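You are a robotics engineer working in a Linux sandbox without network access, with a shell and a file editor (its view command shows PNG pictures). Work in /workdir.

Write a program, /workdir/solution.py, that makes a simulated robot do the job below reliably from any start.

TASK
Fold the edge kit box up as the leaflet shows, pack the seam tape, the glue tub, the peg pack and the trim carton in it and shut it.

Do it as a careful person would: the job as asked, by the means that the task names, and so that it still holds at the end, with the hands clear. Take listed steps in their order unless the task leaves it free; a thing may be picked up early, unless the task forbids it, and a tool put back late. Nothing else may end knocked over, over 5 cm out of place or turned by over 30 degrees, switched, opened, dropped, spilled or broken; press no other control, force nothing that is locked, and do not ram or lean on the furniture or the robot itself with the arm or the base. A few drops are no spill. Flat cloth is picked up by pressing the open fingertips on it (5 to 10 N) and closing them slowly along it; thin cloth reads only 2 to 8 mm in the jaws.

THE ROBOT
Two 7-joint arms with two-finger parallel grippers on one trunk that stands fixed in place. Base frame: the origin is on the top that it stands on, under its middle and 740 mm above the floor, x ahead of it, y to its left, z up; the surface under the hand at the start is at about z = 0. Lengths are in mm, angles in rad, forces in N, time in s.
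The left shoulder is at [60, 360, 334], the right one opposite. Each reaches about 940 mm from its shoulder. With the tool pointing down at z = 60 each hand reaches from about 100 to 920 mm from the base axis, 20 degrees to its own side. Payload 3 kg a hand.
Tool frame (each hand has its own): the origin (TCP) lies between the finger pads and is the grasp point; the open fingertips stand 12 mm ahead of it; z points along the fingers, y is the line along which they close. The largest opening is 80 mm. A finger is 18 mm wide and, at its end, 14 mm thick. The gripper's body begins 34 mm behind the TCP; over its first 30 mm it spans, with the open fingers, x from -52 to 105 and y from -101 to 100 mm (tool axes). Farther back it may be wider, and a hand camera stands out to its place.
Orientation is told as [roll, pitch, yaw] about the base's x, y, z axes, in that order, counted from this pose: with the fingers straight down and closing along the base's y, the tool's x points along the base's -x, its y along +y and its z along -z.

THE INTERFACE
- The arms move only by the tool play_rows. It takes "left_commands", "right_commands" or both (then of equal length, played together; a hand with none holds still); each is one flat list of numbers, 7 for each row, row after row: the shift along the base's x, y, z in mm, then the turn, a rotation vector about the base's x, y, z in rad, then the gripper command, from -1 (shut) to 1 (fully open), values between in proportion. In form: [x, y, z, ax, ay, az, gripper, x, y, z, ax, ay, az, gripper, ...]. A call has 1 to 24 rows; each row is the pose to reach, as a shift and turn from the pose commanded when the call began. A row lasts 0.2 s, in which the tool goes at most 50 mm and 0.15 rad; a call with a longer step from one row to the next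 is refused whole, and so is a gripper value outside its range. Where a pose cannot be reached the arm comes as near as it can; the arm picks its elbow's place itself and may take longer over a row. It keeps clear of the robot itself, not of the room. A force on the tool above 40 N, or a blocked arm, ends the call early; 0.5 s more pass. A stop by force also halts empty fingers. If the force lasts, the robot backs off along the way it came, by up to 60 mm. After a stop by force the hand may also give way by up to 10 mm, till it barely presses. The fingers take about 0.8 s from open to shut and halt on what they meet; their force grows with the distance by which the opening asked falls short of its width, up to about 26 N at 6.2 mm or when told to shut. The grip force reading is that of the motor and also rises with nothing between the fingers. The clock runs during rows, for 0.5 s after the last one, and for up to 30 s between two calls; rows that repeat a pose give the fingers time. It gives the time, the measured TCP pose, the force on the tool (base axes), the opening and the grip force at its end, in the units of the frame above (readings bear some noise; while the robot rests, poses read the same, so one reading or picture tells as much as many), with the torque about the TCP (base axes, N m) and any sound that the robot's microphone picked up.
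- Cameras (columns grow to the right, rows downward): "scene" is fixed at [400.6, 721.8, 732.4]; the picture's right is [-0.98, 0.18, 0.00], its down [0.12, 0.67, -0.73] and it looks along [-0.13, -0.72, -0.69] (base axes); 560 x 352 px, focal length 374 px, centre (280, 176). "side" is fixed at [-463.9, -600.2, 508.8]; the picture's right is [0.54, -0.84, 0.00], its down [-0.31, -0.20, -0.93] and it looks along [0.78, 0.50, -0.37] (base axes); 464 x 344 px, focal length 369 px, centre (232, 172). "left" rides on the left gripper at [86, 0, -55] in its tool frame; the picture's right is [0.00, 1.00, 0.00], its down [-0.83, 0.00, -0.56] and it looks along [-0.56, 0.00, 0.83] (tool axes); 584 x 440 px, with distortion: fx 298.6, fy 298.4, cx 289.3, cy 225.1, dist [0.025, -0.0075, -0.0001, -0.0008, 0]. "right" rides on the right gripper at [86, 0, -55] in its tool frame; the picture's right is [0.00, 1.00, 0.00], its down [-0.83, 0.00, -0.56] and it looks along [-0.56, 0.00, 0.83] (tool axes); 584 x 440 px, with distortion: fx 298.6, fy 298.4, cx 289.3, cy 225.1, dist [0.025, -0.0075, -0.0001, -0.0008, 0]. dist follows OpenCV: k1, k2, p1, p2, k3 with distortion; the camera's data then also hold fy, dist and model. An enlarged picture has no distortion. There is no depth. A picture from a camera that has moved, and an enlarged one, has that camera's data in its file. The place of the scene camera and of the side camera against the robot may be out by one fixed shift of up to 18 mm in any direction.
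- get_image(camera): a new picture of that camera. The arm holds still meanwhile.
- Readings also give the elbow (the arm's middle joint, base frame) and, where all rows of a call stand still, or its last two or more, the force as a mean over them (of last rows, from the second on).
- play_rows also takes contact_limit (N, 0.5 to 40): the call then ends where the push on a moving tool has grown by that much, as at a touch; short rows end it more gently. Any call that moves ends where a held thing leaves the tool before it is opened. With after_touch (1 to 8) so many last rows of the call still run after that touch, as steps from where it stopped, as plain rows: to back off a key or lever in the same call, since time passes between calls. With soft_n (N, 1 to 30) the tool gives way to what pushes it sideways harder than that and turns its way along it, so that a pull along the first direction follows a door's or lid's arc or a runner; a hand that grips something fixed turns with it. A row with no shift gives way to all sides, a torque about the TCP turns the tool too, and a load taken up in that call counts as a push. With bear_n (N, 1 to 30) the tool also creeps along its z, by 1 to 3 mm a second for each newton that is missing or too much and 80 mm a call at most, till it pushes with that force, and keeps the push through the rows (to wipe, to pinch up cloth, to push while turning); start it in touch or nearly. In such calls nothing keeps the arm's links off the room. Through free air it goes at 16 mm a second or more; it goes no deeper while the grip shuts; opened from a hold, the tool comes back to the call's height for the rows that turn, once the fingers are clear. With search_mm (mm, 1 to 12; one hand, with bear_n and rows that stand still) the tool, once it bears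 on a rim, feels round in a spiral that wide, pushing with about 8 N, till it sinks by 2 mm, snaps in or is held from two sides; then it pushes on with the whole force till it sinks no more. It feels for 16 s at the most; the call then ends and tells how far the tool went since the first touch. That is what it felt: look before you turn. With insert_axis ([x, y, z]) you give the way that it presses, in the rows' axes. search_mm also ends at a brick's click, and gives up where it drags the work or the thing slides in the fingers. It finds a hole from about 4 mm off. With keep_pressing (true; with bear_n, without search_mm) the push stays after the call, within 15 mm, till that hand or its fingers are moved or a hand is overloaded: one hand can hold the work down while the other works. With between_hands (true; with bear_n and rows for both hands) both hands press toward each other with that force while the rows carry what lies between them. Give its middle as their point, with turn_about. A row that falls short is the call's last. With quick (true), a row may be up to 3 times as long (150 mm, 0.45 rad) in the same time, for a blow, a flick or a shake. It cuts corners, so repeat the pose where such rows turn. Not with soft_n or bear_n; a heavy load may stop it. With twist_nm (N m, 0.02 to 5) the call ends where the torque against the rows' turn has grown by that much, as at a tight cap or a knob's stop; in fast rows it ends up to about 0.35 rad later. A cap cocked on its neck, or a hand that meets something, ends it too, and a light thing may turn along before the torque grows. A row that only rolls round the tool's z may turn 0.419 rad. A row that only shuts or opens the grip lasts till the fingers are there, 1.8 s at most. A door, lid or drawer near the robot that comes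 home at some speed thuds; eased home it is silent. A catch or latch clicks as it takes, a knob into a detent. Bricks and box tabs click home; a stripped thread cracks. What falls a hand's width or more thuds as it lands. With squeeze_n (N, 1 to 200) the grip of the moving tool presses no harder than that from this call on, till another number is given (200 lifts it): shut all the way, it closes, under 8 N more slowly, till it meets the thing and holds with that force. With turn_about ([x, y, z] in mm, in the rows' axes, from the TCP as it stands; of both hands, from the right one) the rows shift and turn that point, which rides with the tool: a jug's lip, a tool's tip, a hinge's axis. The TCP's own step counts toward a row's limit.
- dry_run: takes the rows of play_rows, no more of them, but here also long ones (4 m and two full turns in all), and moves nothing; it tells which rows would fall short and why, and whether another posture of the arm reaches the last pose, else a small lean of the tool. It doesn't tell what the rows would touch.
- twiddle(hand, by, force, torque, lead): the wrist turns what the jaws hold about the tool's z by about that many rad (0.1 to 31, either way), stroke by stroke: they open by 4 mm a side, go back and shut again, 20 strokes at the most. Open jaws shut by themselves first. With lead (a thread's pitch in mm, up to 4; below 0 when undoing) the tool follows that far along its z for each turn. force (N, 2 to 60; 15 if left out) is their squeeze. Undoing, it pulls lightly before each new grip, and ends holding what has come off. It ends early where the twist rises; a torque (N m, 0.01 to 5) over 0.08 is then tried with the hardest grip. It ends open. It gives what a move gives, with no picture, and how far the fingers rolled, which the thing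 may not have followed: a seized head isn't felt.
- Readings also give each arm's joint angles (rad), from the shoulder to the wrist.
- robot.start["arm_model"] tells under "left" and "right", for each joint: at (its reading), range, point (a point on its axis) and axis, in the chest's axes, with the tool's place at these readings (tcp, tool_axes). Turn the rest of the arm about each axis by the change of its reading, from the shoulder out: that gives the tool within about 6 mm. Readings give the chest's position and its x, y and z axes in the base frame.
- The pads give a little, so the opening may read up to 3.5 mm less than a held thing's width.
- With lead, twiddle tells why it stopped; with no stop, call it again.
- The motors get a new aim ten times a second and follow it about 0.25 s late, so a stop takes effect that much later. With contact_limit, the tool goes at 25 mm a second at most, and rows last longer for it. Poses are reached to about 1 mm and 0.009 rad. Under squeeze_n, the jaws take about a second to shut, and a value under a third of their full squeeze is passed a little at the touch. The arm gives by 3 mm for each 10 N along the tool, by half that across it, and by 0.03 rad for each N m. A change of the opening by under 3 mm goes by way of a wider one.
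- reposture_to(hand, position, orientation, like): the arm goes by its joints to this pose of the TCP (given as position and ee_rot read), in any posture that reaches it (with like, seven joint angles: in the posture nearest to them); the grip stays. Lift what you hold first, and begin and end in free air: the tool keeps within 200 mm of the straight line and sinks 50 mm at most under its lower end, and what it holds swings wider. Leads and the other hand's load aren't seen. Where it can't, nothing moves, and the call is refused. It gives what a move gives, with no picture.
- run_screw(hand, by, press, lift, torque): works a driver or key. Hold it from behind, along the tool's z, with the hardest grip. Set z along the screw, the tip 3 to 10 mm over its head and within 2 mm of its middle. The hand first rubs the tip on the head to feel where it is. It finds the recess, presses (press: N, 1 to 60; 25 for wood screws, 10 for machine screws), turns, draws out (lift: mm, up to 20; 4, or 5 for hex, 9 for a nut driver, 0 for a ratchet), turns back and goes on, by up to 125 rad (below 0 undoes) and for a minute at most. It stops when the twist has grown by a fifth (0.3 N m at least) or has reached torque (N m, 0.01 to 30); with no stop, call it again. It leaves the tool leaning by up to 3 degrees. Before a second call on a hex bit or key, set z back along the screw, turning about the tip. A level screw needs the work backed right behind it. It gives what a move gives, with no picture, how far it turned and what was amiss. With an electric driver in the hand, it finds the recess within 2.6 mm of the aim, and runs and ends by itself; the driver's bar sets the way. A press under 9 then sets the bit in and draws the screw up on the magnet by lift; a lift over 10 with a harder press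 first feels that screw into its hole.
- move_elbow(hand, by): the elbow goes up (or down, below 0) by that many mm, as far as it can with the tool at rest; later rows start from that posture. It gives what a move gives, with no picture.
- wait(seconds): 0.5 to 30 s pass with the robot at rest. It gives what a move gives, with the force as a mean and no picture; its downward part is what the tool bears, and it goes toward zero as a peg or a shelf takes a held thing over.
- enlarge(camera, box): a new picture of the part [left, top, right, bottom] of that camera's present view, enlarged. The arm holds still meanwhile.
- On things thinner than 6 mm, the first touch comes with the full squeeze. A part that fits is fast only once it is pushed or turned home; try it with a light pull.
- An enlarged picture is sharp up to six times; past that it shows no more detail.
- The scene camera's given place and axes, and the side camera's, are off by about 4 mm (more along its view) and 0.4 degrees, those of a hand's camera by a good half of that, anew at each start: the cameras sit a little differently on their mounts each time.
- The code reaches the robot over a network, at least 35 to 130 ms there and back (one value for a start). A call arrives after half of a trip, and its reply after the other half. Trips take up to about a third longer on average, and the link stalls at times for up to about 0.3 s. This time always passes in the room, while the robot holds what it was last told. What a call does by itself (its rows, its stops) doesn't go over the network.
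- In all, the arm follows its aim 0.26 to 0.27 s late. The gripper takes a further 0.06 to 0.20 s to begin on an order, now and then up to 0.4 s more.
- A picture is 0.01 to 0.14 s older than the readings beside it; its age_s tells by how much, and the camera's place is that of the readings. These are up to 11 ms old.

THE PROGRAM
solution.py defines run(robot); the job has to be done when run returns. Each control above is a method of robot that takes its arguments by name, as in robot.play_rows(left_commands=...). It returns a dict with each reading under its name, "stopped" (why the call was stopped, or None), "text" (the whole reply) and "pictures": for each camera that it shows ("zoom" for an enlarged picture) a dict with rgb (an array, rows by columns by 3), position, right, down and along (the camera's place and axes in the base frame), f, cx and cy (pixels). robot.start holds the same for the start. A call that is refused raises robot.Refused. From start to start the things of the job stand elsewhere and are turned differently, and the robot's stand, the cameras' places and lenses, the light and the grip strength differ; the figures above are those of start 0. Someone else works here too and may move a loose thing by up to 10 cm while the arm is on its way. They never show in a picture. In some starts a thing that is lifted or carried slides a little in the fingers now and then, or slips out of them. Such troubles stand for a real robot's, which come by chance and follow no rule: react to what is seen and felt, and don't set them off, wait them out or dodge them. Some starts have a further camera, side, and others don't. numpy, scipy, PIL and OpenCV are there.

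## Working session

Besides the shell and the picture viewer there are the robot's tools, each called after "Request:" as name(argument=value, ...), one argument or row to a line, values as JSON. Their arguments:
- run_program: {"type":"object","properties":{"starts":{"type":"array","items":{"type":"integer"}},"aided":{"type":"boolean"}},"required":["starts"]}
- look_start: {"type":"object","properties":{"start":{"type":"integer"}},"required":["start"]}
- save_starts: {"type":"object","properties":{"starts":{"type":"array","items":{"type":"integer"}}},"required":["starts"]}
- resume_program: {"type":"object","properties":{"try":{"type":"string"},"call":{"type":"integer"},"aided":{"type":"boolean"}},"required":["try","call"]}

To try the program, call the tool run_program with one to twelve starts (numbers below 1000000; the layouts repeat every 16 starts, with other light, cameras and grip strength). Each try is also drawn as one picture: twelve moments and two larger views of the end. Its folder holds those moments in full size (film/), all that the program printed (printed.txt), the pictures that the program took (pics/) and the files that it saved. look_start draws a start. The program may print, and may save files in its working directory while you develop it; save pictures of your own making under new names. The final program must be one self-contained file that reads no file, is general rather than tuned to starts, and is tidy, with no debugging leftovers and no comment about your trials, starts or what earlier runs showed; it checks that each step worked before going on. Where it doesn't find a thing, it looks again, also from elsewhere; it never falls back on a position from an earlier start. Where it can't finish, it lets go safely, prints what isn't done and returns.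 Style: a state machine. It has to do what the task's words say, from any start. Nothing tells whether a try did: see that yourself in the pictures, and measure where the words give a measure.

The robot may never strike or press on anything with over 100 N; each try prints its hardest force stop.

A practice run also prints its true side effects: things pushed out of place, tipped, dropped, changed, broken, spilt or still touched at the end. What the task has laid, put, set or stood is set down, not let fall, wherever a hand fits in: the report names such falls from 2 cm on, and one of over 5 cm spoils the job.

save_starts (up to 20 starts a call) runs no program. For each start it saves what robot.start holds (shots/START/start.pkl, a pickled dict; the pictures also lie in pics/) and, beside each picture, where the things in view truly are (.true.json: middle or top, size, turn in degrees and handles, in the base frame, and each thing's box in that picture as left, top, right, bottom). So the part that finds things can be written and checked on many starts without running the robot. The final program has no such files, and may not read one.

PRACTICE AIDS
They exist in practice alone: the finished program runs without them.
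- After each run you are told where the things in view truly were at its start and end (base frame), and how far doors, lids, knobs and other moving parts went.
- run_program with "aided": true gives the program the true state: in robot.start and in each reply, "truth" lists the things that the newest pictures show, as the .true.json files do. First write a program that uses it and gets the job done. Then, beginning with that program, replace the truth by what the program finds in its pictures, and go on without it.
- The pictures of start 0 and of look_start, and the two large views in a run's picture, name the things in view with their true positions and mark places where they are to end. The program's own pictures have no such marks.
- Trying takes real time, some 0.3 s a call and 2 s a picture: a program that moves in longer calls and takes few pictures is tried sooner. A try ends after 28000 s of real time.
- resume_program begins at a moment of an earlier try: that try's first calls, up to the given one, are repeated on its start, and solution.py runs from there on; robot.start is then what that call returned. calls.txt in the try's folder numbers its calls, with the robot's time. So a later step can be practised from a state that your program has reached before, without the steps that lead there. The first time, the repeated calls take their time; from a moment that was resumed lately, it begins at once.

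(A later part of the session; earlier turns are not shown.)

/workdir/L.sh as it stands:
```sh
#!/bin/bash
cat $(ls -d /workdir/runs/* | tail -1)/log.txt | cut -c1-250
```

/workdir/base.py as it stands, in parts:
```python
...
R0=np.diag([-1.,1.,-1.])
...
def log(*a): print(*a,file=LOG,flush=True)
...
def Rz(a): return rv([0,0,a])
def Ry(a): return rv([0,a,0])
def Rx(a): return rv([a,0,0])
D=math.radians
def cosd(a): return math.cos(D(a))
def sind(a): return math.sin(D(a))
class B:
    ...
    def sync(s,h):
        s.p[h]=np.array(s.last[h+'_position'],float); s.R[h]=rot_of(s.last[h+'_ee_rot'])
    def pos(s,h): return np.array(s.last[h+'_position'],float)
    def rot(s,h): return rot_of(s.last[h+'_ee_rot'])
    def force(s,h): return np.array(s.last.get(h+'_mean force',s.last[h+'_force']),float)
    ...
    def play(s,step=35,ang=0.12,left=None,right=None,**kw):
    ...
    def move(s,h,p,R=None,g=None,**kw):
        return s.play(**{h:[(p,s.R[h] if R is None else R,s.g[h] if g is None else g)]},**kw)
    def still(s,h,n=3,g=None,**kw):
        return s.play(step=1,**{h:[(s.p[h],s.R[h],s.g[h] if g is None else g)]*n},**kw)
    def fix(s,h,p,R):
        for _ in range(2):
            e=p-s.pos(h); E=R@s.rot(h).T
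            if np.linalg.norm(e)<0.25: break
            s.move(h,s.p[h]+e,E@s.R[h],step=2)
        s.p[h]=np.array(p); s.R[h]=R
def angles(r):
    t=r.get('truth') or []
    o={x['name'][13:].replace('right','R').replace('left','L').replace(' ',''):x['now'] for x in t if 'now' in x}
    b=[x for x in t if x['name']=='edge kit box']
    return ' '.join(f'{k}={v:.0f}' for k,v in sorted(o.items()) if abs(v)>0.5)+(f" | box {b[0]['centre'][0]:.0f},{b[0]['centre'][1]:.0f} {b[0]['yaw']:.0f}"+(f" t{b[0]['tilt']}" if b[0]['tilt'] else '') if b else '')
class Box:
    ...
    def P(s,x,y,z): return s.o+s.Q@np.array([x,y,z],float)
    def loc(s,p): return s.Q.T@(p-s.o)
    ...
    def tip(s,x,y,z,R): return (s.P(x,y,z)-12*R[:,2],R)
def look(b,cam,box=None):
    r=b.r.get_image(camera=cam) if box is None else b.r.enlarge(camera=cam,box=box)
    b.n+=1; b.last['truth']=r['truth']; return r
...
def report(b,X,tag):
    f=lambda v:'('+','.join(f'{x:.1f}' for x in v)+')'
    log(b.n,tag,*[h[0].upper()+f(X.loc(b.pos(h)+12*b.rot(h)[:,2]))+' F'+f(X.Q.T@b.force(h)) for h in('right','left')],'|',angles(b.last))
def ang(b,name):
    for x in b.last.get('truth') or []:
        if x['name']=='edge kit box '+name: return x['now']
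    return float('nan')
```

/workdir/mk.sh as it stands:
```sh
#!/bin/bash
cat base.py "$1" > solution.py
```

View /workdir/start0/pics/000_scene.png

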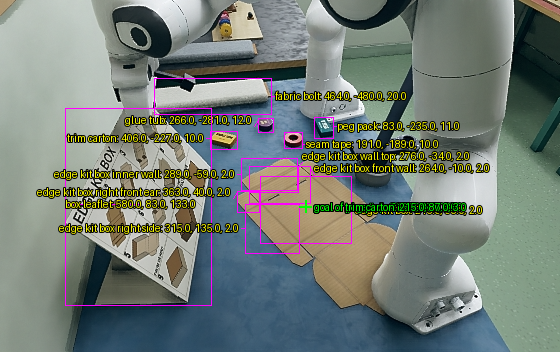

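```bash
cd /workdir; ls tmp pics runs | head -80; ls runs/019*; cat kin.py lib_img.py
```

```text
pics:

runs:
002_start0
003_start13
004_start13
005_start13
006_start13
007_start13
008_start13
009_start1
010_start1
011_start1
012_start1
013_start1
014_start1
015_start1
016_start1
017_start1
018_start1
019_start1

tmp:
a.png
hand.png
leaf.png
ortho.png
scenes0.png
scenes1.png
calls.txt
film
film.png
log.txt
pics
printed.txt
solution.py
import numpy as np, pickle, math
from scipy.spatial.transform import Rotation as Rot
def rod(k,a):
    K=np.array([[0,-k[2],k[1]],[k[2],0,-k[0]],[-k[1],k[0],0]])
    return np.eye(3)+math.sin(a)*K+(1-math.cos(a))*K@K
class Arm:
    def __init__(s,start,h):
        m=start['arm_model'][h]; c=np.array([0,0,334.])
        s.at=np.array(m['at']); s.rng=np.array(m['range']); s.pt=np.array(m['point'])+c
        s.ax=np.array(m['axis']); s.ax/=np.linalg.norm(s.ax,axis=1)[:,None]
        s.tcp=np.array(m['tcp'])+c; s.Rt=np.array(m['tool_axes']).T
    def fk(s,q):
        R=np.eye(3); t=np.zeros(3); P=[];A=[];Ts=[]
        for i in range(7):
            P.append(R@s.pt[i]+t); A.append(R@s.ax[i])
            Q=rod(s.ax[i],q[i]-s.at[i]); t=t+R@(s.pt[i]-Q@s.pt[i]); R=R@Q; Ts.append((R,t))
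        return R@s.tcp+t,R@s.Rt,np.array(P),np.array(A)
    def ik(s,p,R,q,margin=0.03,it=60,qref=None):
        q=q.copy(); lo=s.rng[:,0]+margin; hi=s.rng[:,1]-margin; mid=(lo+hi)/2
        for k in range(it):
            x,Q,P,A=s.fk(q)
            e=np.r_[(p-x)/300,Rot.from_matrix(R@Q.T).as_rotvec()]
            n=np.linalg.norm(e)
            if n<1e-3 and k>5: break
            if n>0.4: e*=0.4/n
            J=np.vstack([np.cross(A,x-P).T/300,A.T])
            w=np.ones(7)
            for _ in range(3):
                Jw=J*w; Ji=(Jw.T@np.linalg.inv(Jw@Jw.T+1e-4*np.eye(6)))*w[:,None]
                u=(q-mid)/(hi-mid); g=-0.05*u**5 if qref is None else 0.2*(qref-q)
                dq=Ji@e+(np.eye(7)-Ji@J)@(g*w)
                bad=((q+dq<lo)|(q+dq>hi))&(w>0)
                if not bad.any(): break
                w[bad]=0
            q=np.clip(q+dq,lo,hi)
        x,Q,P,A=s.fk(q)
        return q,np.linalg.norm(p-x)+300*np.linalg.norm(Rot.from_matrix(R@Q.T).as_rotvec())
S=pickle.load(open('/workdir/shots/0/start.pkl','rb'))
ARM={h:Arm(S,h) for h in('left','right')}
import json, numpy as np, cv2, glob
from PIL import Image
def load(path):
    c=json.load(open(path[:-4]+'.json'))
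    for k in('position','right','down','along'): c[k]=np.array(c[k],float)
    c['rgb']=np.array(Image.open(path).convert('RGB'))
    return c
def project(c,P):
    d=np.asarray(P,float)-c['position']
    z=d@c['along']; x=d@c['right']/z; y=d@c['down']/z
    if 'dist' in c and c['dist'] is not None:
        k1,k2,p1,p2,k3=c['dist']; r2=x*x+y*y; g=1+k1*r2+k2*r2*r2+k3*r2**3
        x,y=x*g+2*p1*x*y+p2*(r2+2*x*x), y*g+p1*(r2+2*y*y)+2*p2*x*y
    return np.stack([c['cx']+c['f']*x,c['cy']+c.get('fy',c['f'])*y],-1),z
def ortho(c,o,yaw,xr,yr,res,z=3.):
    """top view, box frame: columns = +x, rows = -y"""
    xs=np.arange(xr[0],xr[1],res); ys=np.arange(yr[1],yr[0],-res)
    X,Y=np.meshgrid(xs,ys); cs,sn=np.cos(yaw),np.sin(yaw)
    P=np.stack([o[0]+cs*X-sn*Y,o[1]+sn*X+cs*Y,np.full_like(X,z)],-1)
    uv,zz=project(c,P); uv=uv.astype(np.float32)-0.5
    im=cv2.remap(c['rgb'],uv[...,0],uv[...,1],cv2.INTER_CUBIC,borderValue=0)
    h,w=c['rgb'].shape[:2]
    ok=(uv[...,0]>=1)&(uv[...,0]<w-2)&(uv[...,1]>=1)&(uv[...,1]<h-2)&(zz>0)
    return im,ok
def plane_view(c,o,ex,ey,xr,yr,res,grid=10):
    xs=np.arange(xr[0],xr[1],res); ys=np.arange(yr[1],yr[0],-res)
    X,Y=np.meshgrid(xs,ys)
    P=np.array(o,float)+X[...,None]*np.array(ex,float)+Y[...,None]*np.array(ey,float)
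    uv,zz=project(c,P); uv=uv.astype(np.float32)-0.5
    im=cv2.remap(c['rgb'],uv[...,0],uv[...,1],cv2.INTER_CUBIC,borderValue=0).copy()
    ov=im.copy()
    for x in range(int(np.ceil(xr[0]/grid))*grid,int(xr[1]),grid):
        u=int((x-xr[0])/res); cv2.line(ov,(u,0),(u,im.shape[0]),(255,0,0)); 
    for y in range(int(np.ceil(yr[0]/grid))*grid,int(yr[1]),grid):
        v=int((yr[1]-y)/res); cv2.line(ov,(0,v),(im.shape[1],v),(255,0,0))
    im=cv2.addWeighted(im,0.75,ov,0.25,0)
    for x in range(int(np.ceil(xr[0]/grid))*grid,int(xr[1]),grid): cv2.putText(im,str(x),(int((x-xr[0])/res)-8,10),0,0.33,(255,255,0))
    for y in range(int(np.ceil(yr[0]/grid))*grid,int(yr[1]),grid): cv2.putText(im,str(y),(0,int((yr[1]-y)/res)+3),0,0.33,(255,255,0))
    return im
```

View /workdir/tmp/leaf.png

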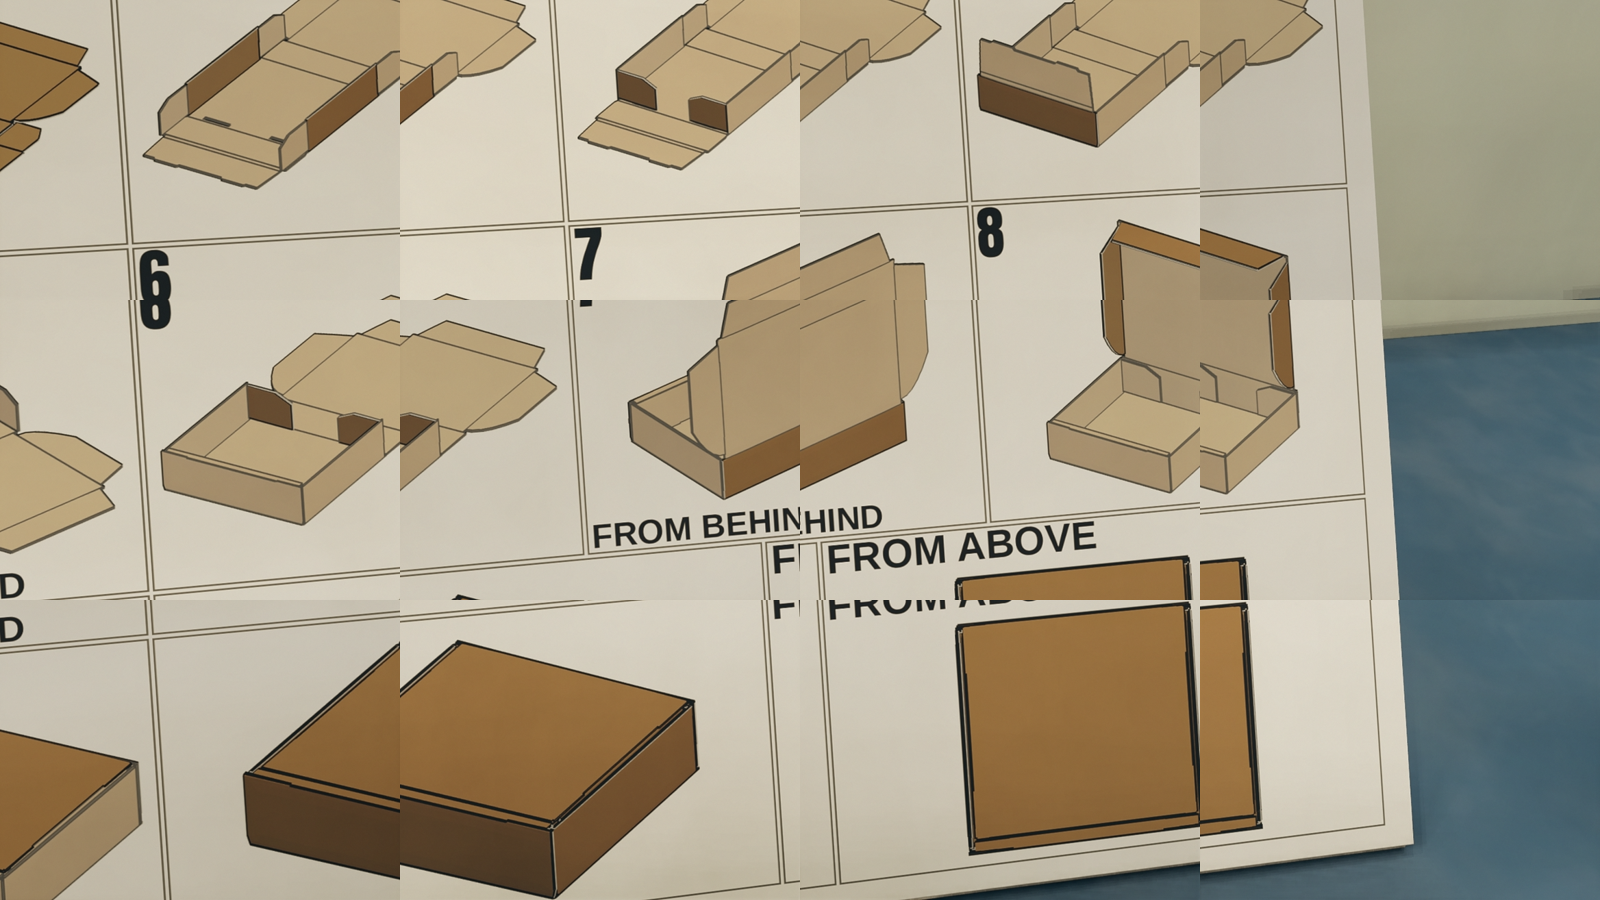

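View /workdir/tmp/ortho.png

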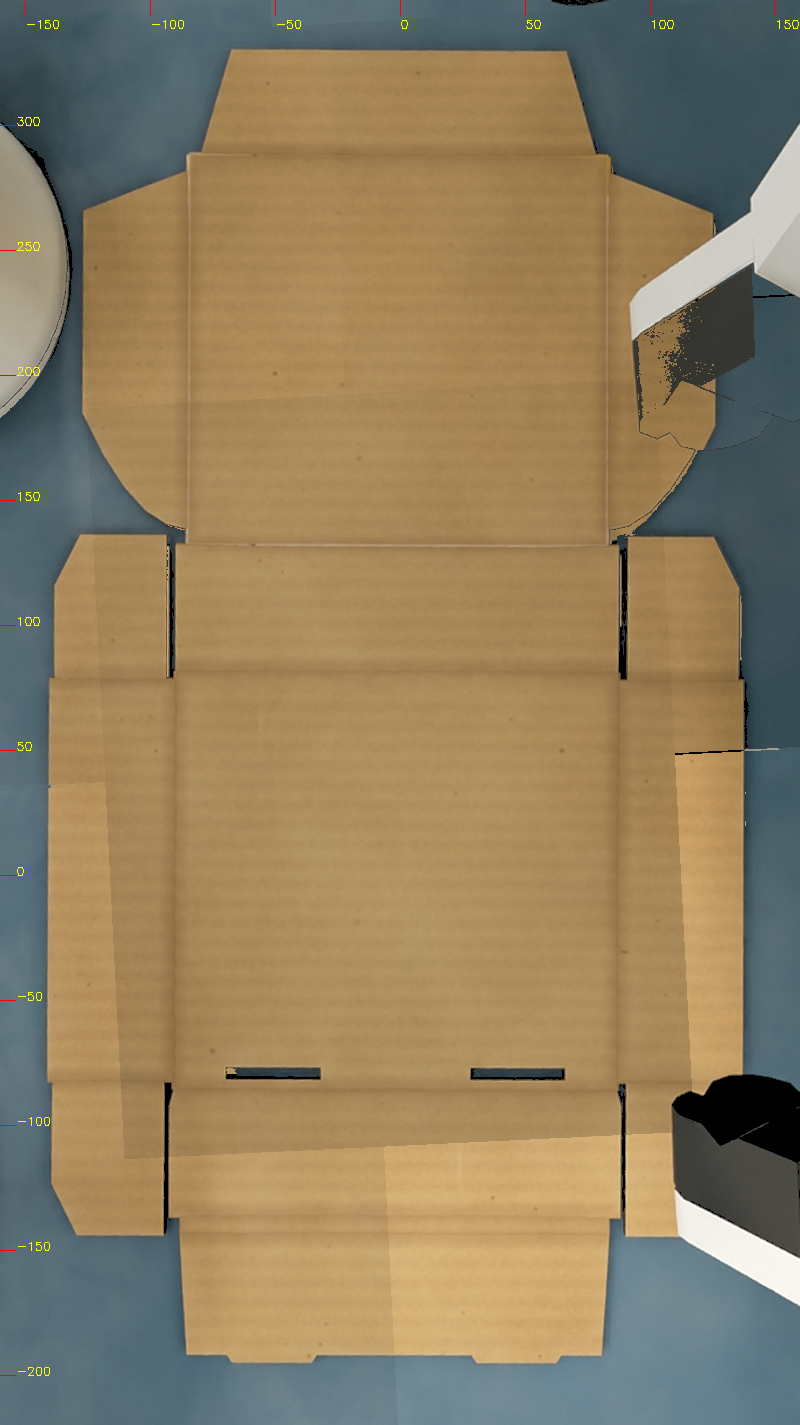

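```bash
cd /workdir; cat > e.py <<'EOF'
def run(robot):
    b=B(robot); X=Box(robot.start)
    rep=lambda t:report(b,X,t)
    b.move('right',[380,-400,250],R0,-1)
    RL=X.R(0,22,150)
    b.play(left=[([380,0,300],R0,-1),X.tip(-20,70,150,RL),X.tip(-20,70,15,RL)])
    b.move('left',*X.tip(-20,70,-2,RL),contact_limit=3,step=2); rep('touch L')
    b.still('left',4,bear_n=25,keep_pressing=True); rep('bear')
    Y=-60
    def edge(x,y,z,lean=0):
        R=X.R(0,lean,0); return (X.P(x,y,z)-12*R[:,2]-8.5*R[:,0],R)
    b.play(right=[edge(141,Y,100,0),edge(141,Y,5,0)])
    look(b,'right')
    ax=[float(v) for v in X.Q@[-1,0,0]]
    def meet(y,z,lean,F):
        b.move('right',*edge(140,y,5,lean),step=5); b.sync('right')
        b.move('right',*edge(139,y,z,lean),step=1); b.fix('right',*edge(139,y,z,lean))
        b.move('right',b.p['right']+X.Q@[-10,0,0],step=0.6,contact_limit=2.5); rep(f'--- z{z} lean{lean} touch')
        b.still('right',8,bear_n=F,insert_axis=ax); rep('bear')
    meet(Y,1.0,0,9)
    th=0
    for t,F,st in ((8,9,0.8),(16,8,1),(25,6,1.5),(35,4,1.5)):
        d=np.array([49*(cosd(t)-cosd(th)),0,49*(sind(t)-sind(th))]); th=t
        b.move('right',b.p['right']+X.Q@d,step=st,bear_n=F,insert_axis=ax); rep(f'lift {t}')
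        if ang(b,'right side')<t-8: return
    def at(t):
        if t<=90: return edge(86.5+49*cosd(t)+1.5*sind(t),Y,max(49*sind(t)-8,20))
        r=40
        return edge(86.5+r*cosd(t)+1.5*sind(t),Y,1.5+r*sind(t)-1.5*cosd(t))
    cur=35
    for t in (60,90,105,120,135,150):
        for u in list(range(cur+5,t+1,15))+[t]:
            b.move('right',*at(u),step=3); b.still('right',3); rep(f'push {u}')
        b.play(right=[at(u) for u in range(t,max(t-60,20),-5)],step=3); rep('released')
        cur=max(t-60,20)
        b.last=robot.wait(seconds=5); rep('5 s later')
        cur=max(cur,int(ang(b,'right side'))//5*5-5)
    b.last=robot.wait(seconds=30); rep('30 s later')
    look(b,'right')
EOF
./mk.sh e.py
```

```text
(no output)
```

Request:
run_program(
  starts=[1],
  aided=true,
)

```text
start 1: the program ran to its end; ended at 29 s after 14 calls; force stops 0; side effects: edge box is still touched; edge box back is still touched; picture: runs/020_start1/film.png
truly, at the start (base frame, mm): edge kit box middle [246.0, -175.0, 2.0], turned 19.0 degrees; seam tape middle [248.0, -511.0, 10.0], turned 173.0 degrees; edge kit box inside top [245.0, -173.0, 3.0], turned 19.0 degrees; glue tub middle [141.0, -576.0, 12.0], turned -8.0 degrees; peg pack middle [412.0, -487.0, 11.0], turned 135.0 degrees; trim carton middle [255.0, -629.0, 10.0], turned 100.0 degrees; box leaflet middle [570.0, -217.0, 133.0], turned -91.0 degrees; edge kit box right back ear middle [316.0, -39.0, 2.0], turned to 0.0 degrees (shut 90.0, open 0.0); edge kit box inner wall middle [299.0, -328.0, 2.0], turned to 0.0 degrees (shut 90.0, open 0.0); edge kit box right side middle [351.0, -138.0, 2.0], turned to 0.0 degrees (shut 90.0, open 0.0); edge kit box wall top middle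 [290.0, -302.0, 2.0], turned to -0.0 degrees (shut 90.0, open 0.0); edge kit box right front ear middle [386.0, -240.0, 2.0], turned to -0.0 degrees (shut 90.0, open 0.0); edge kit box right lid wing middle [272.0, 57.0, 2.0], turned to 0.0 degrees (shut 90.0, open 0.0); edge kit box front wall middle [280.0, -275.0, 2.0], turned to -0.0 degrees (shut 90.0, open 0.0); edge kit box left front ear middle [176.0, -313.0, 2.0], turned to -0.0 degrees (shut 90.0, open 0.0); edge kit box back wall middle [211.0, -75.0, 2.0], turned to -0.0 degrees (shut 90.0, open 0.0)
truly, at the end (base frame, mm): edge kit box middle [244.0, -179.0, 2.0], turned 18.0 degrees; seam tape middle [248.0, -511.0, 10.0], turned 173.0 degrees; edge kit box inside top [244.0, -178.0, 3.0], turned 18.0 degrees; glue tub middle [141.0, -576.0, 12.0], turned -8.0 degrees; peg pack middle [412.0, -487.0, 11.0], turned 135.0 degrees; trim carton middle [255.0, -629.0, 10.0], turned 100.0 degrees; edge kit box back wall middle [212.0, -78.0, 2.0], turned to 0.3 degrees (shut 90.0, open 0.0); edge kit box right side middle [350.0, -145.0, 2.0], turned to 0.3 degrees (shut 90.0, open 0.0); edge kit box right front ear middle [383.0, -248.0, 2.0], turned to -0.0 degrees (shut 90.0, open 0.0); edge kit box left back ear middle [107.0, -113.0, 2.0], turned to 0.2 degrees (shut 90.0, open 0.0); edge kit box left side middle [139.0, -213.0, 2.0], turned to 0.1 degrees (shut 90.0, open 0.0); edge kit box lid middle [181.0, 18.0, 2.0], turned to -0.3 degrees (shut 90.0, open 0.0); edge kit box right back ear middle [318.0, -45.0, 2.0], turned to 0.1 degrees (shut 90.0, open 0.0); edge kit box front wall middle [277.0, -281.0, 2.0], turned to -0.0 degrees (shut 90.0, open 0.0); edge kit box wall top middle [285.0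, -307.0, 2.0], turned to -0.0 degrees (shut 90.0, open 0.0); edge kit box left lid wing middle [84.0, -10.0, 2.0], turned to 0.0 degrees (shut 90.0, open 0.0)
truly, parts that move: edge kit box right back ear turns from 90 (shut) to 0 (open) degrees: 0 at the start, 0 to 0.1 on the way, 0.1 at the end; edge kit box inner wall turns from 90 (shut) to 0 (open) degrees: 0 at the start, 0 to 0 on the way, 0 at the end; edge kit box right side turns from 90 (shut) to 0 (open) degrees: 0 at the start, 0 to 6.3 on the way, 0.3 at the end; edge kit box wall top turns from 90 (shut) to 0 (open) degrees: -0 at the start, -0 to -0 on the way, -0 at the end; edge kit box right front ear turns from 90 (shut) to 0 (open) degrees: -0 at the start, -0 to -0 on the way, -0 at the end; edge kit box right lid wing turns from 90 (shut) to 0 (open) degrees: 0 at the start, 0 to 0 on the way, 0 at the end; edge kit box front wall turns from 90 (shut) to 0 (open) degrees: -0 at the start, -0 to -0 on the way, -0 at the end; edge kit box left front ear turns from 90 (shut) to 0 (open) degrees: -0 at the start, -0 to -0 on the way, -0 at the end
```

```bash
cd /workdir; ./L.sh
```

```text
3 touch L R(53.8,-257.0,237.9) F(-0.1,-0.6,0.0) L(-19.6,70.2,8.4) F(0.5,0.2,1.0) |  | box 246,-175 19
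4 bear R(53.8,-257.0,238.0) F(0.0,0.2,0.0) L(-19.4,68.3,6.1) F(-2.0,6.0,18.4) |  | box 246,-176 19
11 --- z1.0 lean0 touch R(144.3,-60.6,0.9) F(1.3,-1.2,-0.5) L(-19.0,67.4,6.0) F(-2.6,7.2,25.4) |  | box 246,-177 19
12 bear R(143.5,-61.0,1.2) F(8.2,-4.3,-0.2) L(-19.4,67.2,6.2) F(-1.6,6.0,25.0) | Rside=1 | box 246,-177 19
13 lift 8 R(140.7,-61.2,7.5) F(5.8,-2.0,-1.0) L(-19.8,66.3,6.1) F(-2.3,4.0,23.7) | Rside=6 | box 245,-179 18
14 lift 16 R(129.4,-60.0,13.7) F(0.8,0.6,0.7) L(-19.9,66.0,6.1) F(-3.2,3.4,24.2) |  | box 244,-179 18
```

```bash
cd /workdir; sed -i "s/f'{k}={v:.0f}'/f'{k}={v:.1f}'/" base.py; cat > e.py <<'EOF'
def run(robot):
    b=B(robot); X=Box(robot.start)
    rep=lambda t:report(b,X,t)
    b.move('right',[380,-400,250],R0,1)
    RL=X.R(0,22,150)
    b.play(left=[([380,0,300],R0,-1),X.tip(-20,70,150,RL),X.tip(-20,70,15,RL)])
    b.move('left',*X.tip(-20,70,-2,RL),contact_limit=3,step=2); rep('touch L')
    b.still('left',4,bear_n=25,keep_pressing=True); rep('bear')
    A=np.array([8.5,52.3,12]); Bc=np.array([8.5,-52.3,12])
    def pose(c,x,y,z,yaw,roll,lean=0):
        R=X.Q@Rz(D(yaw))@Rx(D(roll))@Ry(D(lean))@R0; return (X.P(x,y,z)-R@c,R)
    def where(c): return X.loc(b.pos('right')+b.rot('right')@c)
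    def rp(t): log(b.n,t,'A',where(A),'B',where(Bc),'F',X.Q.T@b.force('right'),'T',b.last['right_ft_torque'],angles(b.last))
    b.play(right=[pose(A,141,32,100,3,0),pose(A,141,32,6,3,0)])
    look(b,'right')
    ax=[float(v) for v in X.Q@[-1,0,0]]
    b.move('right',*pose(A,139,32,1.0,3,-0.5),step=1); b.fix('right',*pose(A,139,32,1.0,3,-0.5)); rp('down')
    b.move('right',b.p['right']+X.Q@[-10,0,0],step=0.6,contact_limit=2.5); rp('touch')
    b.still('right',6,bear_n=8,insert_axis=ax); rp('bear')
    a=where(A)
    b.move('right',*pose(A,a[0],a[1],a[2]+4.5,3,2),step=1,ang=0.012,bear_n=8,insert_axis=ax); rp('roll')
    a=where(A)
    b.move('right',*pose(A,a[0],a[1],a[2],0,2),step=1,ang=0.015,bear_n=8,insert_axis=ax); rp('yaw0')
    a=where(Bc)
    b.move('right',*pose(Bc,a[0],a[1],a[2],-3,2),step=1,ang=0.015,bear_n=8,insert_axis=ax); rp('yaw-3')
    th=5
    for t,F,st in ((12,8,1),(18,8,1),(25,6,1.5),(35,4,1.5)):
        d=np.array([49*(cosd(t)-cosd(th)),0,49*(sind(t)-sind(th))]); th=t
        b.move('right',b.p['right']+X.Q@d,step=st,bear_n=F,insert_axis=ax); rp(f'lift {t}')
        if ang(b,'right side')<t-8: return
    b.move('right',b.p['right']+X.Q@[25,0,0],step=3); rp('released')
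    Y=-60
    def edge(x,y,z,lean=0):
        R=X.R(0,lean,0); return (X.P(x,y,z)-12*R[:,2]-8.5*R[:,0],R)
    b.move('right',*edge(150,Y,20),-1,step=10); b.still('right',4)
    b.move('right',*edge(145,Y,3),-1,step=4); rep('again')
    b.move('right',*edge(120,Y,3),step=1,contact_limit=2); rep('touch')
    b.still('right',4,bear_n=5,insert_axis=ax); rep('bear')
    th=int(ang(b,'right side'))
    for t,F,st in ((25,6,1.5),(40,4,1.5)):
        d=np.array([49*(cosd(t)-cosd(th)),0,49*(sind(t)-sind(th))]); th=t
        b.move('right',b.p['right']+X.Q@d,step=st,bear_n=F,insert_axis=ax); rep(f'lift {t}')
        if ang(b,'right side')<t-8: return
    def at(t):
        if t<=90: return edge(86.5+49*cosd(t)+1.5*sind(t),Y,min(38,49*sind(t)-8))
        r=40
        return edge(86.5+r*cosd(t)+1.5*sind(t),Y,1.5+r*sind(t)-1.5*cosd(t))
    cur=40
    for t in (60,90,105,120,135,150):
        for u in list(range(cur+5,t,15))+[t]:
            b.move('right',*at(u),step=3); b.still('right',3); rep(f'push {u}')
        b.play(right=[at(u) for u in range(t,max(t-70,20),-5)],step=3); rep('released')
        b.last=robot.wait(seconds=5); rep('5 s later')
        cur=max(20,int(ang(b,'right side'))//5*5-5)
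    b.last=robot.wait(seconds=30); rep('30 s later')
    look(b,'right')
EOF
./mk.sh e.py
```

```text
(no output)
```

Request:
run_program(
  starts=[1],
  aided=true,
)

```text
start 1: the program ran to its end; ended at 32 s after 16 calls; force stops 0; side effects: edge box is still touched; edge box back is still touched; edge box right side is still touched; picture: runs/021_start1/film.png
truly, at the start (base frame, mm): edge kit box middle [246.0, -175.0, 2.0], turned 19.0 degrees; seam tape middle [248.0, -511.0, 10.0], turned 173.0 degrees; edge kit box inside top [245.0, -173.0, 3.0], turned 19.0 degrees; glue tub middle [141.0, -576.0, 12.0], turned -8.0 degrees; peg pack middle [412.0, -487.0, 11.0], turned 135.0 degrees; trim carton middle [255.0, -629.0, 10.0], turned 100.0 degrees; box leaflet middle [570.0, -217.0, 133.0], turned -91.0 degrees; edge kit box right back ear middle [316.0, -39.0, 2.0], turned to 0.0 degrees (shut 90.0, open 0.0); edge kit box inner wall middle [299.0, -328.0, 2.0], turned to 0.0 degrees (shut 90.0, open 0.0); edge kit box right side middle [351.0, -138.0, 2.0], turned to 0.0 degrees (shut 90.0, open 0.0); edge kit box wall top middle [290.0, -302.0, 2.0], turned to -0.0 degrees (shut 90.0, open 0.0); edge kit box right front ear middle [386.0, -240.0, 2.0], turned to -0.0 degrees (shut 90.0, open 0.0); edge kit box right lid wing middle [272.0, 57.0, 2.0], turned to 0.0 degrees (shut 90.0, open 0.0); edge kit box front wall middle [280.0, -275.0, 2.0], turned to -0.0 degrees (shut 90.0, open 0.0); edge kit box left front ear middle [176.0, -313.0, 2.0], turned to -0.0 degrees (shut 90.0, open 0.0); edge kit box back wall middle [211.0, -75.0, 2.0], turned to -0.0 degrees (shut 90.0, open 0.0)
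truly, at the end (base frame, mm): edge kit box middle [245.0, -178.0, 5.0], turned 18.0 degrees; seam tape middle [248.0, -511.0, 10.0], turned 173.0 degrees; edge kit box inside top [245.0, -176.0, 7.0], turned 18.0 degrees; glue tub middle [141.0, -576.0, 12.0], turned -8.0 degrees; peg pack middle [412.0, -487.0, 11.0], turned 135.0 degrees; trim carton middle [255.0, -629.0, 10.0], turned 100.0 degrees; edge kit box right side middle [350.0, -143.0, 9.0], turned to 9.6 degrees (shut 90.0, open 0.0); edge kit box back wall middle [212.0, -77.0, 2.0], turned to 2.7 degrees (shut 90.0, open 0.0); edge kit box left back ear middle [107.0, -113.0, 2.0], turned to 2.6 degrees (shut 90.0, open 0.0); edge kit box right front ear middle [384.0, -245.0, 14.0], turned to -0.0 degrees (shut 90.0, open 0.0); edge kit box left side middle [140.0, -213.0, 5.0], turned to 0.1 degrees (shut 90.0, open 0.0); edge kit box right back ear middle [317.0, -43.0, 5.0], turned to 1.9 degrees (shut 90.0, open 0.0); edge kit box lid middle [180.0, 19.0, 2.0], turned to -0.2 degrees (shut 90.0, open 0.0); edge kit box left lid wing middle [83.0, -10.0, 2.0], turned to 0.0 degrees (shut 90.0, open 0.0); edge kit box front wall middle [279.0, -279.0, 10.0], turned to -0.0 degrees (shut 90.0, open 0.0); edge kit box wall top middle [288.0, -305.0, 11.0], turned to -0.0 degrees (shut 90.0, open 0.0)
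truly, parts that move: edge kit box right back ear turns from 90 (shut) to 0 (open) degrees: 0 at the start, 0 to 1.9 on the way, 1.9 at the end; edge kit box inner wall turns from 90 (shut) to 0 (open) degrees: 0 at the start, 0 to 0 on the way, 0 at the end; edge kit box right side turns from 90 (shut) to 0 (open) degrees: 0 at the start, 0 to 9.6 on the way, 9.6 at the end; edge kit box wall top turns from 90 (shut) to 0 (open) degrees: -0 at the start, -0 to -0 on the way, -0 at the end; edge kit box right front ear turns from 90 (shut) to 0 (open) degrees: -0 at the start, -0 to -0 on the way, -0 at the end; edge kit box right lid wing turns from 90 (shut) to 0 (open) degrees: 0 at the start, 0 to 0 on the way, -0 at the end; edge kit box front wall turns from 90 (shut) to 0 (open) degrees: -0 at the start, -0 to -0 on the way, -0 at the end; edge kit box left front ear turns from 90 (shut) to 0 (open) degrees: -0 at the start, -0 to -0 on the way, -0 at the end
```

```bash
cd /workdir; ./L.sh
```

```text
3 touch L R(54.0,-257.3,237.9) F(-0.6,0.3,-0.6) L(-20.2,69.7,8.2) F(0.0,0.0,1.0) |  | box 246,-175 19
4 bear R(54.0,-257.3,238.0) F(-0.1,-0.0,0.2) L(-20.0,68.5,5.9) F(-2.4,6.1,18.4) |  | box 246,-175 19
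9 down A [139.5  32.9   0.5] B [145.  -71.6   1.4] F [0.  0.3 0.2] T [-0.02, -0.03, -0.05]  | box 247,-176 19
10 touch A [135.7  32.5   1. ] B [141.  -71.9   1.9] F [ 2.  -0.8  0.4] T [0.02, -0.04, -0.06] Rside=0.7 | box 247,-176 19
11 bear A [135.2  32.8   1.3] B [139.4 -71.7   2.2] F [ 6.2 -1.1 -0. ] T [0.02, -0.06, -0.37] Rside=0.9 | box 247,-177 19
12 roll A [134.6  32.7   5.3] B [140.1 -71.7   2.1] F [ 7.4 -3.2 -1.5] T [-0.08, -0.13, -0.3] Rside=5.6 | box 246,-177 19
13 yaw0 A [134.9  33.    5.4] B [135.3 -71.5   1.5] F [ 8.  -1.3 -0.9] T [0.0, -0.06, -0.36] Rside=4.9 | box 246,-177 19
14 yaw-3 A [137.8  32.    4.9] B [134.2 -72.4   1.2] F [ 6.6 -4.2 -1.2] T [0.05, -0.08, 0.39] Rside=4.5 | box 246,-177 19
15 lift 12 A [136.8  32.   10.3] B [133.2 -72.5   6.6] F [ 7.9 -5.6 -1.5] T [0.02, -0.08, 0.42] Lbackear=1.2 Rbackear=0.6 Rside=7.8 backwall=1.3 | box 246,-178 19 t1
16 lift 18 A [136.   32.2  15.6] B [132.5 -72.3  11.9] F [ 6.4 -4.4 -1.3] T [0.07, -0.12, 0.37] Lbackear=2.6 Rbackear=1.9 Rside=9.6 backwall=2.7 | box 245,-178 18 t3
```

```bash
cd /workdir; python - <<'EOF'
s=open('e.py').read()
s=s.replace("RL=X.R(0,22,150)","RL=X.R(0,25,180)").replace("X.tip(-20,70,","X.tip(-40,0,")
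s=s.replace("    Y=-60\n","    Y=0\n")
s=s.replace("        r=40\n        return edge(86.5+r*cosd(t)+1.5*sind(t),Y,1.5+r*sind(t)-1.5*cosd(t))","        r=40\n        return edge(86.5+r*cosd(t)+1.5*sind(t),Y,1.5+r*sind(t)-1.5*cosd(t),(t-90)*0.5)")
open('e.py','w').write(s)
EOF
./mk.sh e.py
```

```text
(no output)
```

Request:
run_program(
  starts=[1],
  aided=true,
)

```text
start 1: the program ran to its end; ended at 27 s after 15 calls; force stops 0; side effects: none; picture: runs/022_start1/film.png
truly, at the start (base frame, mm): edge kit box middle [246.0, -175.0, 2.0], turned 19.0 degrees; seam tape middle [248.0, -511.0, 10.0], turned 173.0 degrees; edge kit box inside top [245.0, -173.0, 3.0], turned 19.0 degrees; glue tub middle [141.0, -576.0, 12.0], turned -8.0 degrees; peg pack middle [412.0, -487.0, 11.0], turned 135.0 degrees; trim carton middle [255.0, -629.0, 10.0], turned 100.0 degrees; box leaflet middle [570.0, -217.0, 133.0], turned -91.0 degrees; edge kit box right back ear middle [316.0, -39.0, 2.0], turned to 0.0 degrees (shut 90.0, open 0.0); edge kit box inner wall middle [299.0, -328.0, 2.0], turned to 0.0 degrees (shut 90.0, open 0.0); edge kit box right side middle [351.0, -138.0, 2.0], turned to 0.0 degrees (shut 90.0, open 0.0); edge kit box wall top middle [290.0, -302.0, 2.0], turned to -0.0 degrees (shut 90.0, open 0.0); edge kit box right front ear middle [386.0, -240.0, 2.0], turned to -0.0 degrees (shut 90.0, open 0.0); edge kit box right lid wing middle [272.0, 57.0, 2.0], turned to 0.0 degrees (shut 90.0, open 0.0); edge kit box front wall middle [280.0, -275.0, 2.0], turned to -0.0 degrees (shut 90.0, open 0.0); edge kit box left front ear middle [176.0, -313.0, 2.0], turned to -0.0 degrees (shut 90.0, open 0.0); edge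 kit box back wall middle [211.0, -75.0, 2.0], turned to -0.0 degrees (shut 90.0, open 0.0)
truly, at the end (base frame, mm): edge kit box middle [241.0, -176.0, 2.0], turned 19.0 degrees; seam tape middle [248.0, -511.0, 10.0], turned 173.0 degrees; edge kit box inside top [241.0, -174.0, 3.0], turned 19.0 degrees; glue tub middle [141.0, -576.0, 12.0], turned -8.0 degrees; peg pack middle [412.0, -487.0, 11.0], turned 135.0 degrees; trim carton middle [255.0, -629.0, 10.0], turned 100.0 degrees; edge kit box right side middle [347.0, -139.0, 2.0], turned to -0.0 degrees (shut 90.0, open 0.0); edge kit box right front ear middle [381.0, -241.0, 2.0], turned to 0.0 degrees (shut 90.0, open 0.0); edge kit box right back ear middle [312.0, -40.0, 2.0], turned to 0.0 degrees (shut 90.0, open 0.0); edge kit box back wall middle [207.0, -75.0, 2.0], turned to -0.0 degrees (shut 90.0, open 0.0); edge kit box left side middle [136.0, -212.0, 2.0], turned to 0.0 degrees (shut 90.0, open 0.0); edge kit box front wall middle [276.0, -276.0, 2.0], turned to 0.0 degrees (shut 90.0, open 0.0); edge kit box wall top middle [285.0, -303.0, 2.0], turned to -0.0 degrees (shut 90.0, open 0.0); edge kit box left back ear middle [102.0, -112.0, 2.0], turned to 0.0 degrees (shut 90.0, open 0.0); box leaflet middle [570.0, -217.0, 133.0], turned -91.0 degrees; edge kit box inner wall middle [294.0, -328.0, 2.0], turned to -0.0 degrees (shut 90.0, open 0.0)
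truly, parts that move: edge kit box right back ear turns from 90 (shut) to 0 (open) degrees: 0 at the start, 0 to 0 on the way, 0 at the end; edge kit box inner wall turns from 90 (shut) to 0 (open) degrees: 0 at the start, 0 to 0 on the way, -0 at the end; edge kit box right side turns from 90 (shut) to 0 (open) degrees: 0 at the start, 0 to 0 on the way, -0 at the end; edge kit box wall top turns from 90 (shut) to 0 (open) degrees: -0 at the start, -0 to -0 on the way, -0 at the end; edge kit box right front ear turns from 90 (shut) to 0 (open) degrees: -0 at the start, -0 to -0 on the way, 0 at the end; edge kit box right lid wing turns from 90 (shut) to 0 (open) degrees: 0 at the start, 0 to 0 on the way, 0 at the end; edge kit box front wall turns from 90 (shut) to 0 (open) degrees: -0 at the start, -0 to -0 on the way, 0 at the end; edge kit box left front ear turns from 90 (shut) to 0 (open) degrees: -0 at the start, -0 to -0 on the way, -0 at the end
```

```bash
cd /workdir; ./L.sh
```

```text
   NOTE ['left hand out of reach, approached as far as the arm can: row 12 (row 12: the arm would meet the other arm; short by 14.0 mm and 0.035 rad)']
   NOTE ['left hand out of reach, approached as far as the arm can: row 6 (row 6: the arm would meet the other arm; short by 4.0 mm and 0.0 rad)']
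3 touch L R(54.0,-257.3,237.9) F(0.1,0.4,0.2) L(-17.8,12.6,157.1) F(0.2,-0.2,-0.1) |  | box 246,-175 19
4 bear R(54.0,-257.3,237.9) F(-0.1,-0.1,0.0) L(-8.1,12.0,134.9) F(0.0,-0.2,-0.2) |  | box 246,-175 19
9 down A [138.2  32.3   1. ] B [144.4 -72.1   1.2] F [0.1 0.3 0.2] T [-0.02, -0.02, -0.04]  | box 246,-175 19
   NOTE ['right hand out of reach, approached as far as the arm can: row 14 (row 14: the arm would meet the other arm; short by 3.0 mm and 0.0 rad)']
10 touch A [133.5  32.4   0.7] B [139.7 -72.    0.9] F [ 0.7 -1.3 -0.3] T [0.02, 0.03, -0.04]  | box 244,-175 19
   NOTE ["right hand out of reach, approached as far as the arm can: row 1 (row 1: the arm would meet the robot's body; short by 0.0 mm and 0.0 rad)"]
11 bear A [133.5  32.4   0.7] B [139.7 -72.    0.9] F [0.4 0.3 1.2] T [0.03, -0.01, 0.03]  | box 244,-175 19
   NOTE ["right hand out of reach, approached as far as the arm can: row 2 (row 2: the arm would meet the robot's body; short by 1.0 mm and 0.017 rad)"]
12 roll A [131.2  33.    2.3] B [136.6 -71.5   1.6] F [0.3 0.2 0.5] T [-0.03, -0.01, 0.03]  | box 241,-176 19
   NOTE ["right hand out of reach, approached as far as the arm can: row 1 (row 1: the arm would meet the robot's body; short by 1.0 mm and 0.017 rad)"]
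13 yaw0 A [131.3  33.    2.2] B [136.7 -71.5   1.5] F [-0.1 -0.6 -0.3] T [-0.02, -0.02, -0.01]  | box 241,-176 19
   NOTE ["right hand out of reach, approached as far as the arm can: row 1 (row 1: the arm would meet the robot's body; short by 1.0 mm and 0.017 rad)"]
14 yaw-3 A [131.3  33.    2.3] B [136.7 -71.5   1.6] F [-0.3  0.1  0.1] T [0.01, 0.0, 0.01]  | box 241,-176 19
   NOTE ["right hand out of reach, approached as far as the arm can: row 1 (row 1: the arm would meet the robot's body; short by 1.0 mm and 0.0 rad)"]
15 lift 12 A [131.3  33.    2.2] B [136.7 -71.5   1.5] F [1.  0.6 0.4] T [0.03, 0.02, -0.03]  | box 241,-176 19
```

```bash
cd /workdir; python - <<'EOF'
s=open('e.py').read()
s=s.replace("RL=X.R(0,25,180)","RL=X.R(-90,15,90)").replace("X.tip(-40,0,","X.tip(-20,45,")
s=s.replace("""    Y=0
""","    Y=-40\n")
s=s.replace("""        R=X.R(0,lean,0); return (X.P(x,y,z)-12*R[:,2]-8.5*R[:,0],R)
    b.move('right',*edge(150,Y,20),-1,step=10); b.still('right',4)""","""        R=X.R(90,lean,0); return (X.P(x,y,z)-12*R[:,2]-12.3*R[:,1],R)
    b.move('right',b.p['right']+X.Q@[0,-40,60],g=-1,step=10); b.move('right',*edge(150,Y,70),step=20); b.still('right',2)""")
s=s.replace("(t-90)*0.5)","(t-90)*0.0)")
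open('e.py','w').write(s)
EOF
./mk.sh e.py
```

```text
(no output)
```

Request:
run_program(
  starts=[1],
  aided=true,
)

```text
start 1: the program ran to its end; ended at 34 s after 18 calls; force stops 0; side effects: edge box is still touched; picture: runs/023_start1/film.png
truly, at the start (base frame, mm): edge kit box middle [246.0, -175.0, 2.0], turned 19.0 degrees; seam tape middle [248.0, -511.0, 10.0], turned 173.0 degrees; edge kit box inside top [245.0, -173.0, 3.0], turned 19.0 degrees; glue tub middle [141.0, -576.0, 12.0], turned -8.0 degrees; peg pack middle [412.0, -487.0, 11.0], turned 135.0 degrees; trim carton middle [255.0, -629.0, 10.0], turned 100.0 degrees; box leaflet middle [570.0, -217.0, 133.0], turned -91.0 degrees; edge kit box right back ear middle [316.0, -39.0, 2.0], turned to 0.0 degrees (shut 90.0, open 0.0); edge kit box inner wall middle [299.0, -328.0, 2.0], turned to 0.0 degrees (shut 90.0, open 0.0); edge kit box right side middle [351.0, -138.0, 2.0], turned to 0.0 degrees (shut 90.0, open 0.0); edge kit box wall top middle [290.0, -302.0, 2.0], turned to -0.0 degrees (shut 90.0, open 0.0); edge kit box right front ear middle [386.0, -240.0, 2.0], turned to -0.0 degrees (shut 90.0, open 0.0); edge kit box right lid wing middle [272.0, 57.0, 2.0], turned to 0.0 degrees (shut 90.0, open 0.0); edge kit box front wall middle [280.0, -275.0, 2.0], turned to -0.0 degrees (shut 90.0, open 0.0); edge kit box left front ear middle [176.0, -313.0, 2.0], turned to -0.0 degrees (shut 90.0, open 0.0); edge kit box back wall middle [211.0, -75.0, 2.0], turned to -0.0 degrees (shut 90.0, open 0.0)
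truly, at the end (base frame, mm): edge kit box middle [244.0, -180.0, 1.0], turned 19.0 degrees; seam tape middle [248.0, -511.0, 10.0], turned 173.0 degrees; edge kit box inside top [244.0, -178.0, 3.0], turned 19.0 degrees; glue tub middle [141.0, -576.0, 12.0], turned -8.0 degrees; peg pack middle [412.0, -487.0, 11.0], turned 135.0 degrees; trim carton middle [255.0, -629.0, 10.0], turned 100.0 degrees; edge kit box right side middle [349.0, -145.0, 5.0], turned to 7.3 degrees (shut 90.0, open 0.0); edge kit box back wall middle [210.0, -79.0, 2.0], turned to 0.2 degrees (shut 90.0, open 0.0); edge kit box right front ear middle [383.0, -246.0, 5.0], turned to -0.0 degrees (shut 90.0, open 0.0); edge kit box left side middle [139.0, -215.0, 2.0], turned to 0.1 degrees (shut 90.0, open 0.0); edge kit box left back ear middle [105.0, -115.0, 2.0], turned to 0.1 degrees (shut 90.0, open 0.0); edge kit box right back ear middle [315.0, -44.0, 5.0], turned to 0.1 degrees (shut 90.0, open 0.0); edge kit box front wall middle [278.0, -281.0, 2.0], turned to 0.0 degrees (shut 90.0, open 0.0); edge kit box lid middle [178.0, 17.0, 2.0], turned to -0.2 degrees (shut 90.0, open 0.0); edge kit box left front ear middle [173.0, -317.0, 2.0], turned to -0.0 degrees (shut 90.0, open 0.0); edge kit box left lid wing middle [82.0, -12.0, 2.0], turned to 0.0 degrees (shut 90.0, open 0.0)
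truly, parts that move: edge kit box right back ear turns from 90 (shut) to 0 (open) degrees: 0 at the start, 0 to 0.1 on the way, 0.1 at the end; edge kit box inner wall turns from 90 (shut) to 0 (open) degrees: 0 at the start, 0 to 0 on the way, 0 at the end; edge kit box right side turns from 90 (shut) to 0 (open) degrees: 0 at the start, 0 to 22.5 on the way, 7.3 at the end; edge kit box wall top turns from 90 (shut) to 0 (open) degrees: -0 at the start, -0 to -0 on the way, -0 at the end; edge kit box right front ear turns from 90 (shut) to 0 (open) degrees: -0 at the start, -0 to -0 on the way, -0 at the end; edge kit box right lid wing turns from 90 (shut) to 0 (open) degrees: 0 at the start, 0 to 0 on the way, 0 at the end; edge kit box front wall turns from 90 (shut) to 0 (open) degrees: -0 at the start, -0 to -0 on the way, 0 at the end; edge kit box left front ear turns from 90 (shut) to 0 (open) degrees: -0 at the start, -0 to -0 on the way, -0 at the end
```

```bash
cd /workdir; ./L.sh
```

```text
3 touch L R(53.8,-257.2,237.7) F(-0.6,0.3,-0.6) L(-20.1,44.3,5.5) F(0.0,0.4,1.1) |  | box 245,-175 19
4 bear R(53.8,-257.2,237.8) F(0.2,-0.1,0.3) L(-20.5,42.9,5.1) F(0.6,7.6,19.2) |  | box 246,-177 19
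9 down A [138.   32.6   0.6] B [143.2 -71.9   1.6] F [0.2 0.  0.7] T [0.04, 0.0, -0.01]  | box 246,-178 19
10 touch A [134.5  32.5   0.6] B [139.4 -72.    1.6] F [-0.3  0.1  0.7] T [0.0, -0.03, -0.08]  | box 246,-178 19
11 bear A [133.6  32.6   1.1] B [137.4 -71.9   2.1] F [ 6.  -1.2  0.1] T [0.03, -0.05, -0.25] Rside=1.0 | box 245,-178 19
12 roll A [132.8  32.3   5.3] B [137.9 -72.1   2.3] F [ 7.5 -1.1 -0.6] T [-0.06, -0.14, -0.34] Rside=5.8 | box 245,-179 19
13 yaw0 A [132.8  32.    4.7] B [133.5 -72.5   0.7] F [ 7.3 -1.1  0. ] T [-0.04, -0.12, -0.34] Rside=5.2 | box 245,-179 19
14 yaw-3 A [136.1  31.9   4.5] B [132.7 -72.6   0.7] F [ 7.1 -3.3 -0.8] T [0.03, -0.04, 0.33] Rside=4.8 | box 245,-179 19
15 lift 12 A [135.4  31.9  10.3] B [131.9 -72.6   6.3] F [ 6.2 -5.3 -2.6] T [0.09, -0.08, 0.37] Rside=11.2 | box 245,-179 19
16 lift 18 A [133.6  31.5  14.9] B [130.1 -72.9  10.9] F [ 8.  -5.  -1.8] T [0.11, -0.06, 0.44] Rside=16.8 | box 244,-179 19
17 lift 25 A [132.2  31.8  19.9] B [128.6 -72.6  15.9] F [ 6.  -3.3 -3.5] T [0.15, -0.04, 0.25] Rside=22.5 | box 244,-180 19
18 lift 35 A [128.8  33.   28.2] B [124.7 -71.5  24.3] F [-0.1  0.4 -0.8] T [-0.01, 0.0, -0.02] Rside=7.3 | box 244,-180 19
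```

```bash
cd /workdir; python - <<'EOF'
s=open('e.py').read()
s=s.replace("((12,8,1),(18,8,1),(25,6,1.5),(35,4,1.5))","((12,11,1),(20,12,1.5),(30,11,1.5),(40,9,1.5))")
s=s.replace("((25,6,1.5),(40,4,1.5))","((40,9,1.5),)").replace("bear_n=5,","bear_n=9,").replace("edge(145,Y,3)","edge(145,Y,8)").replace("edge(120,Y,3)","edge(120,Y,8)")
open('e.py','w').write(s)
EOF
./mk.sh e.py
```

```text
(no output)
```

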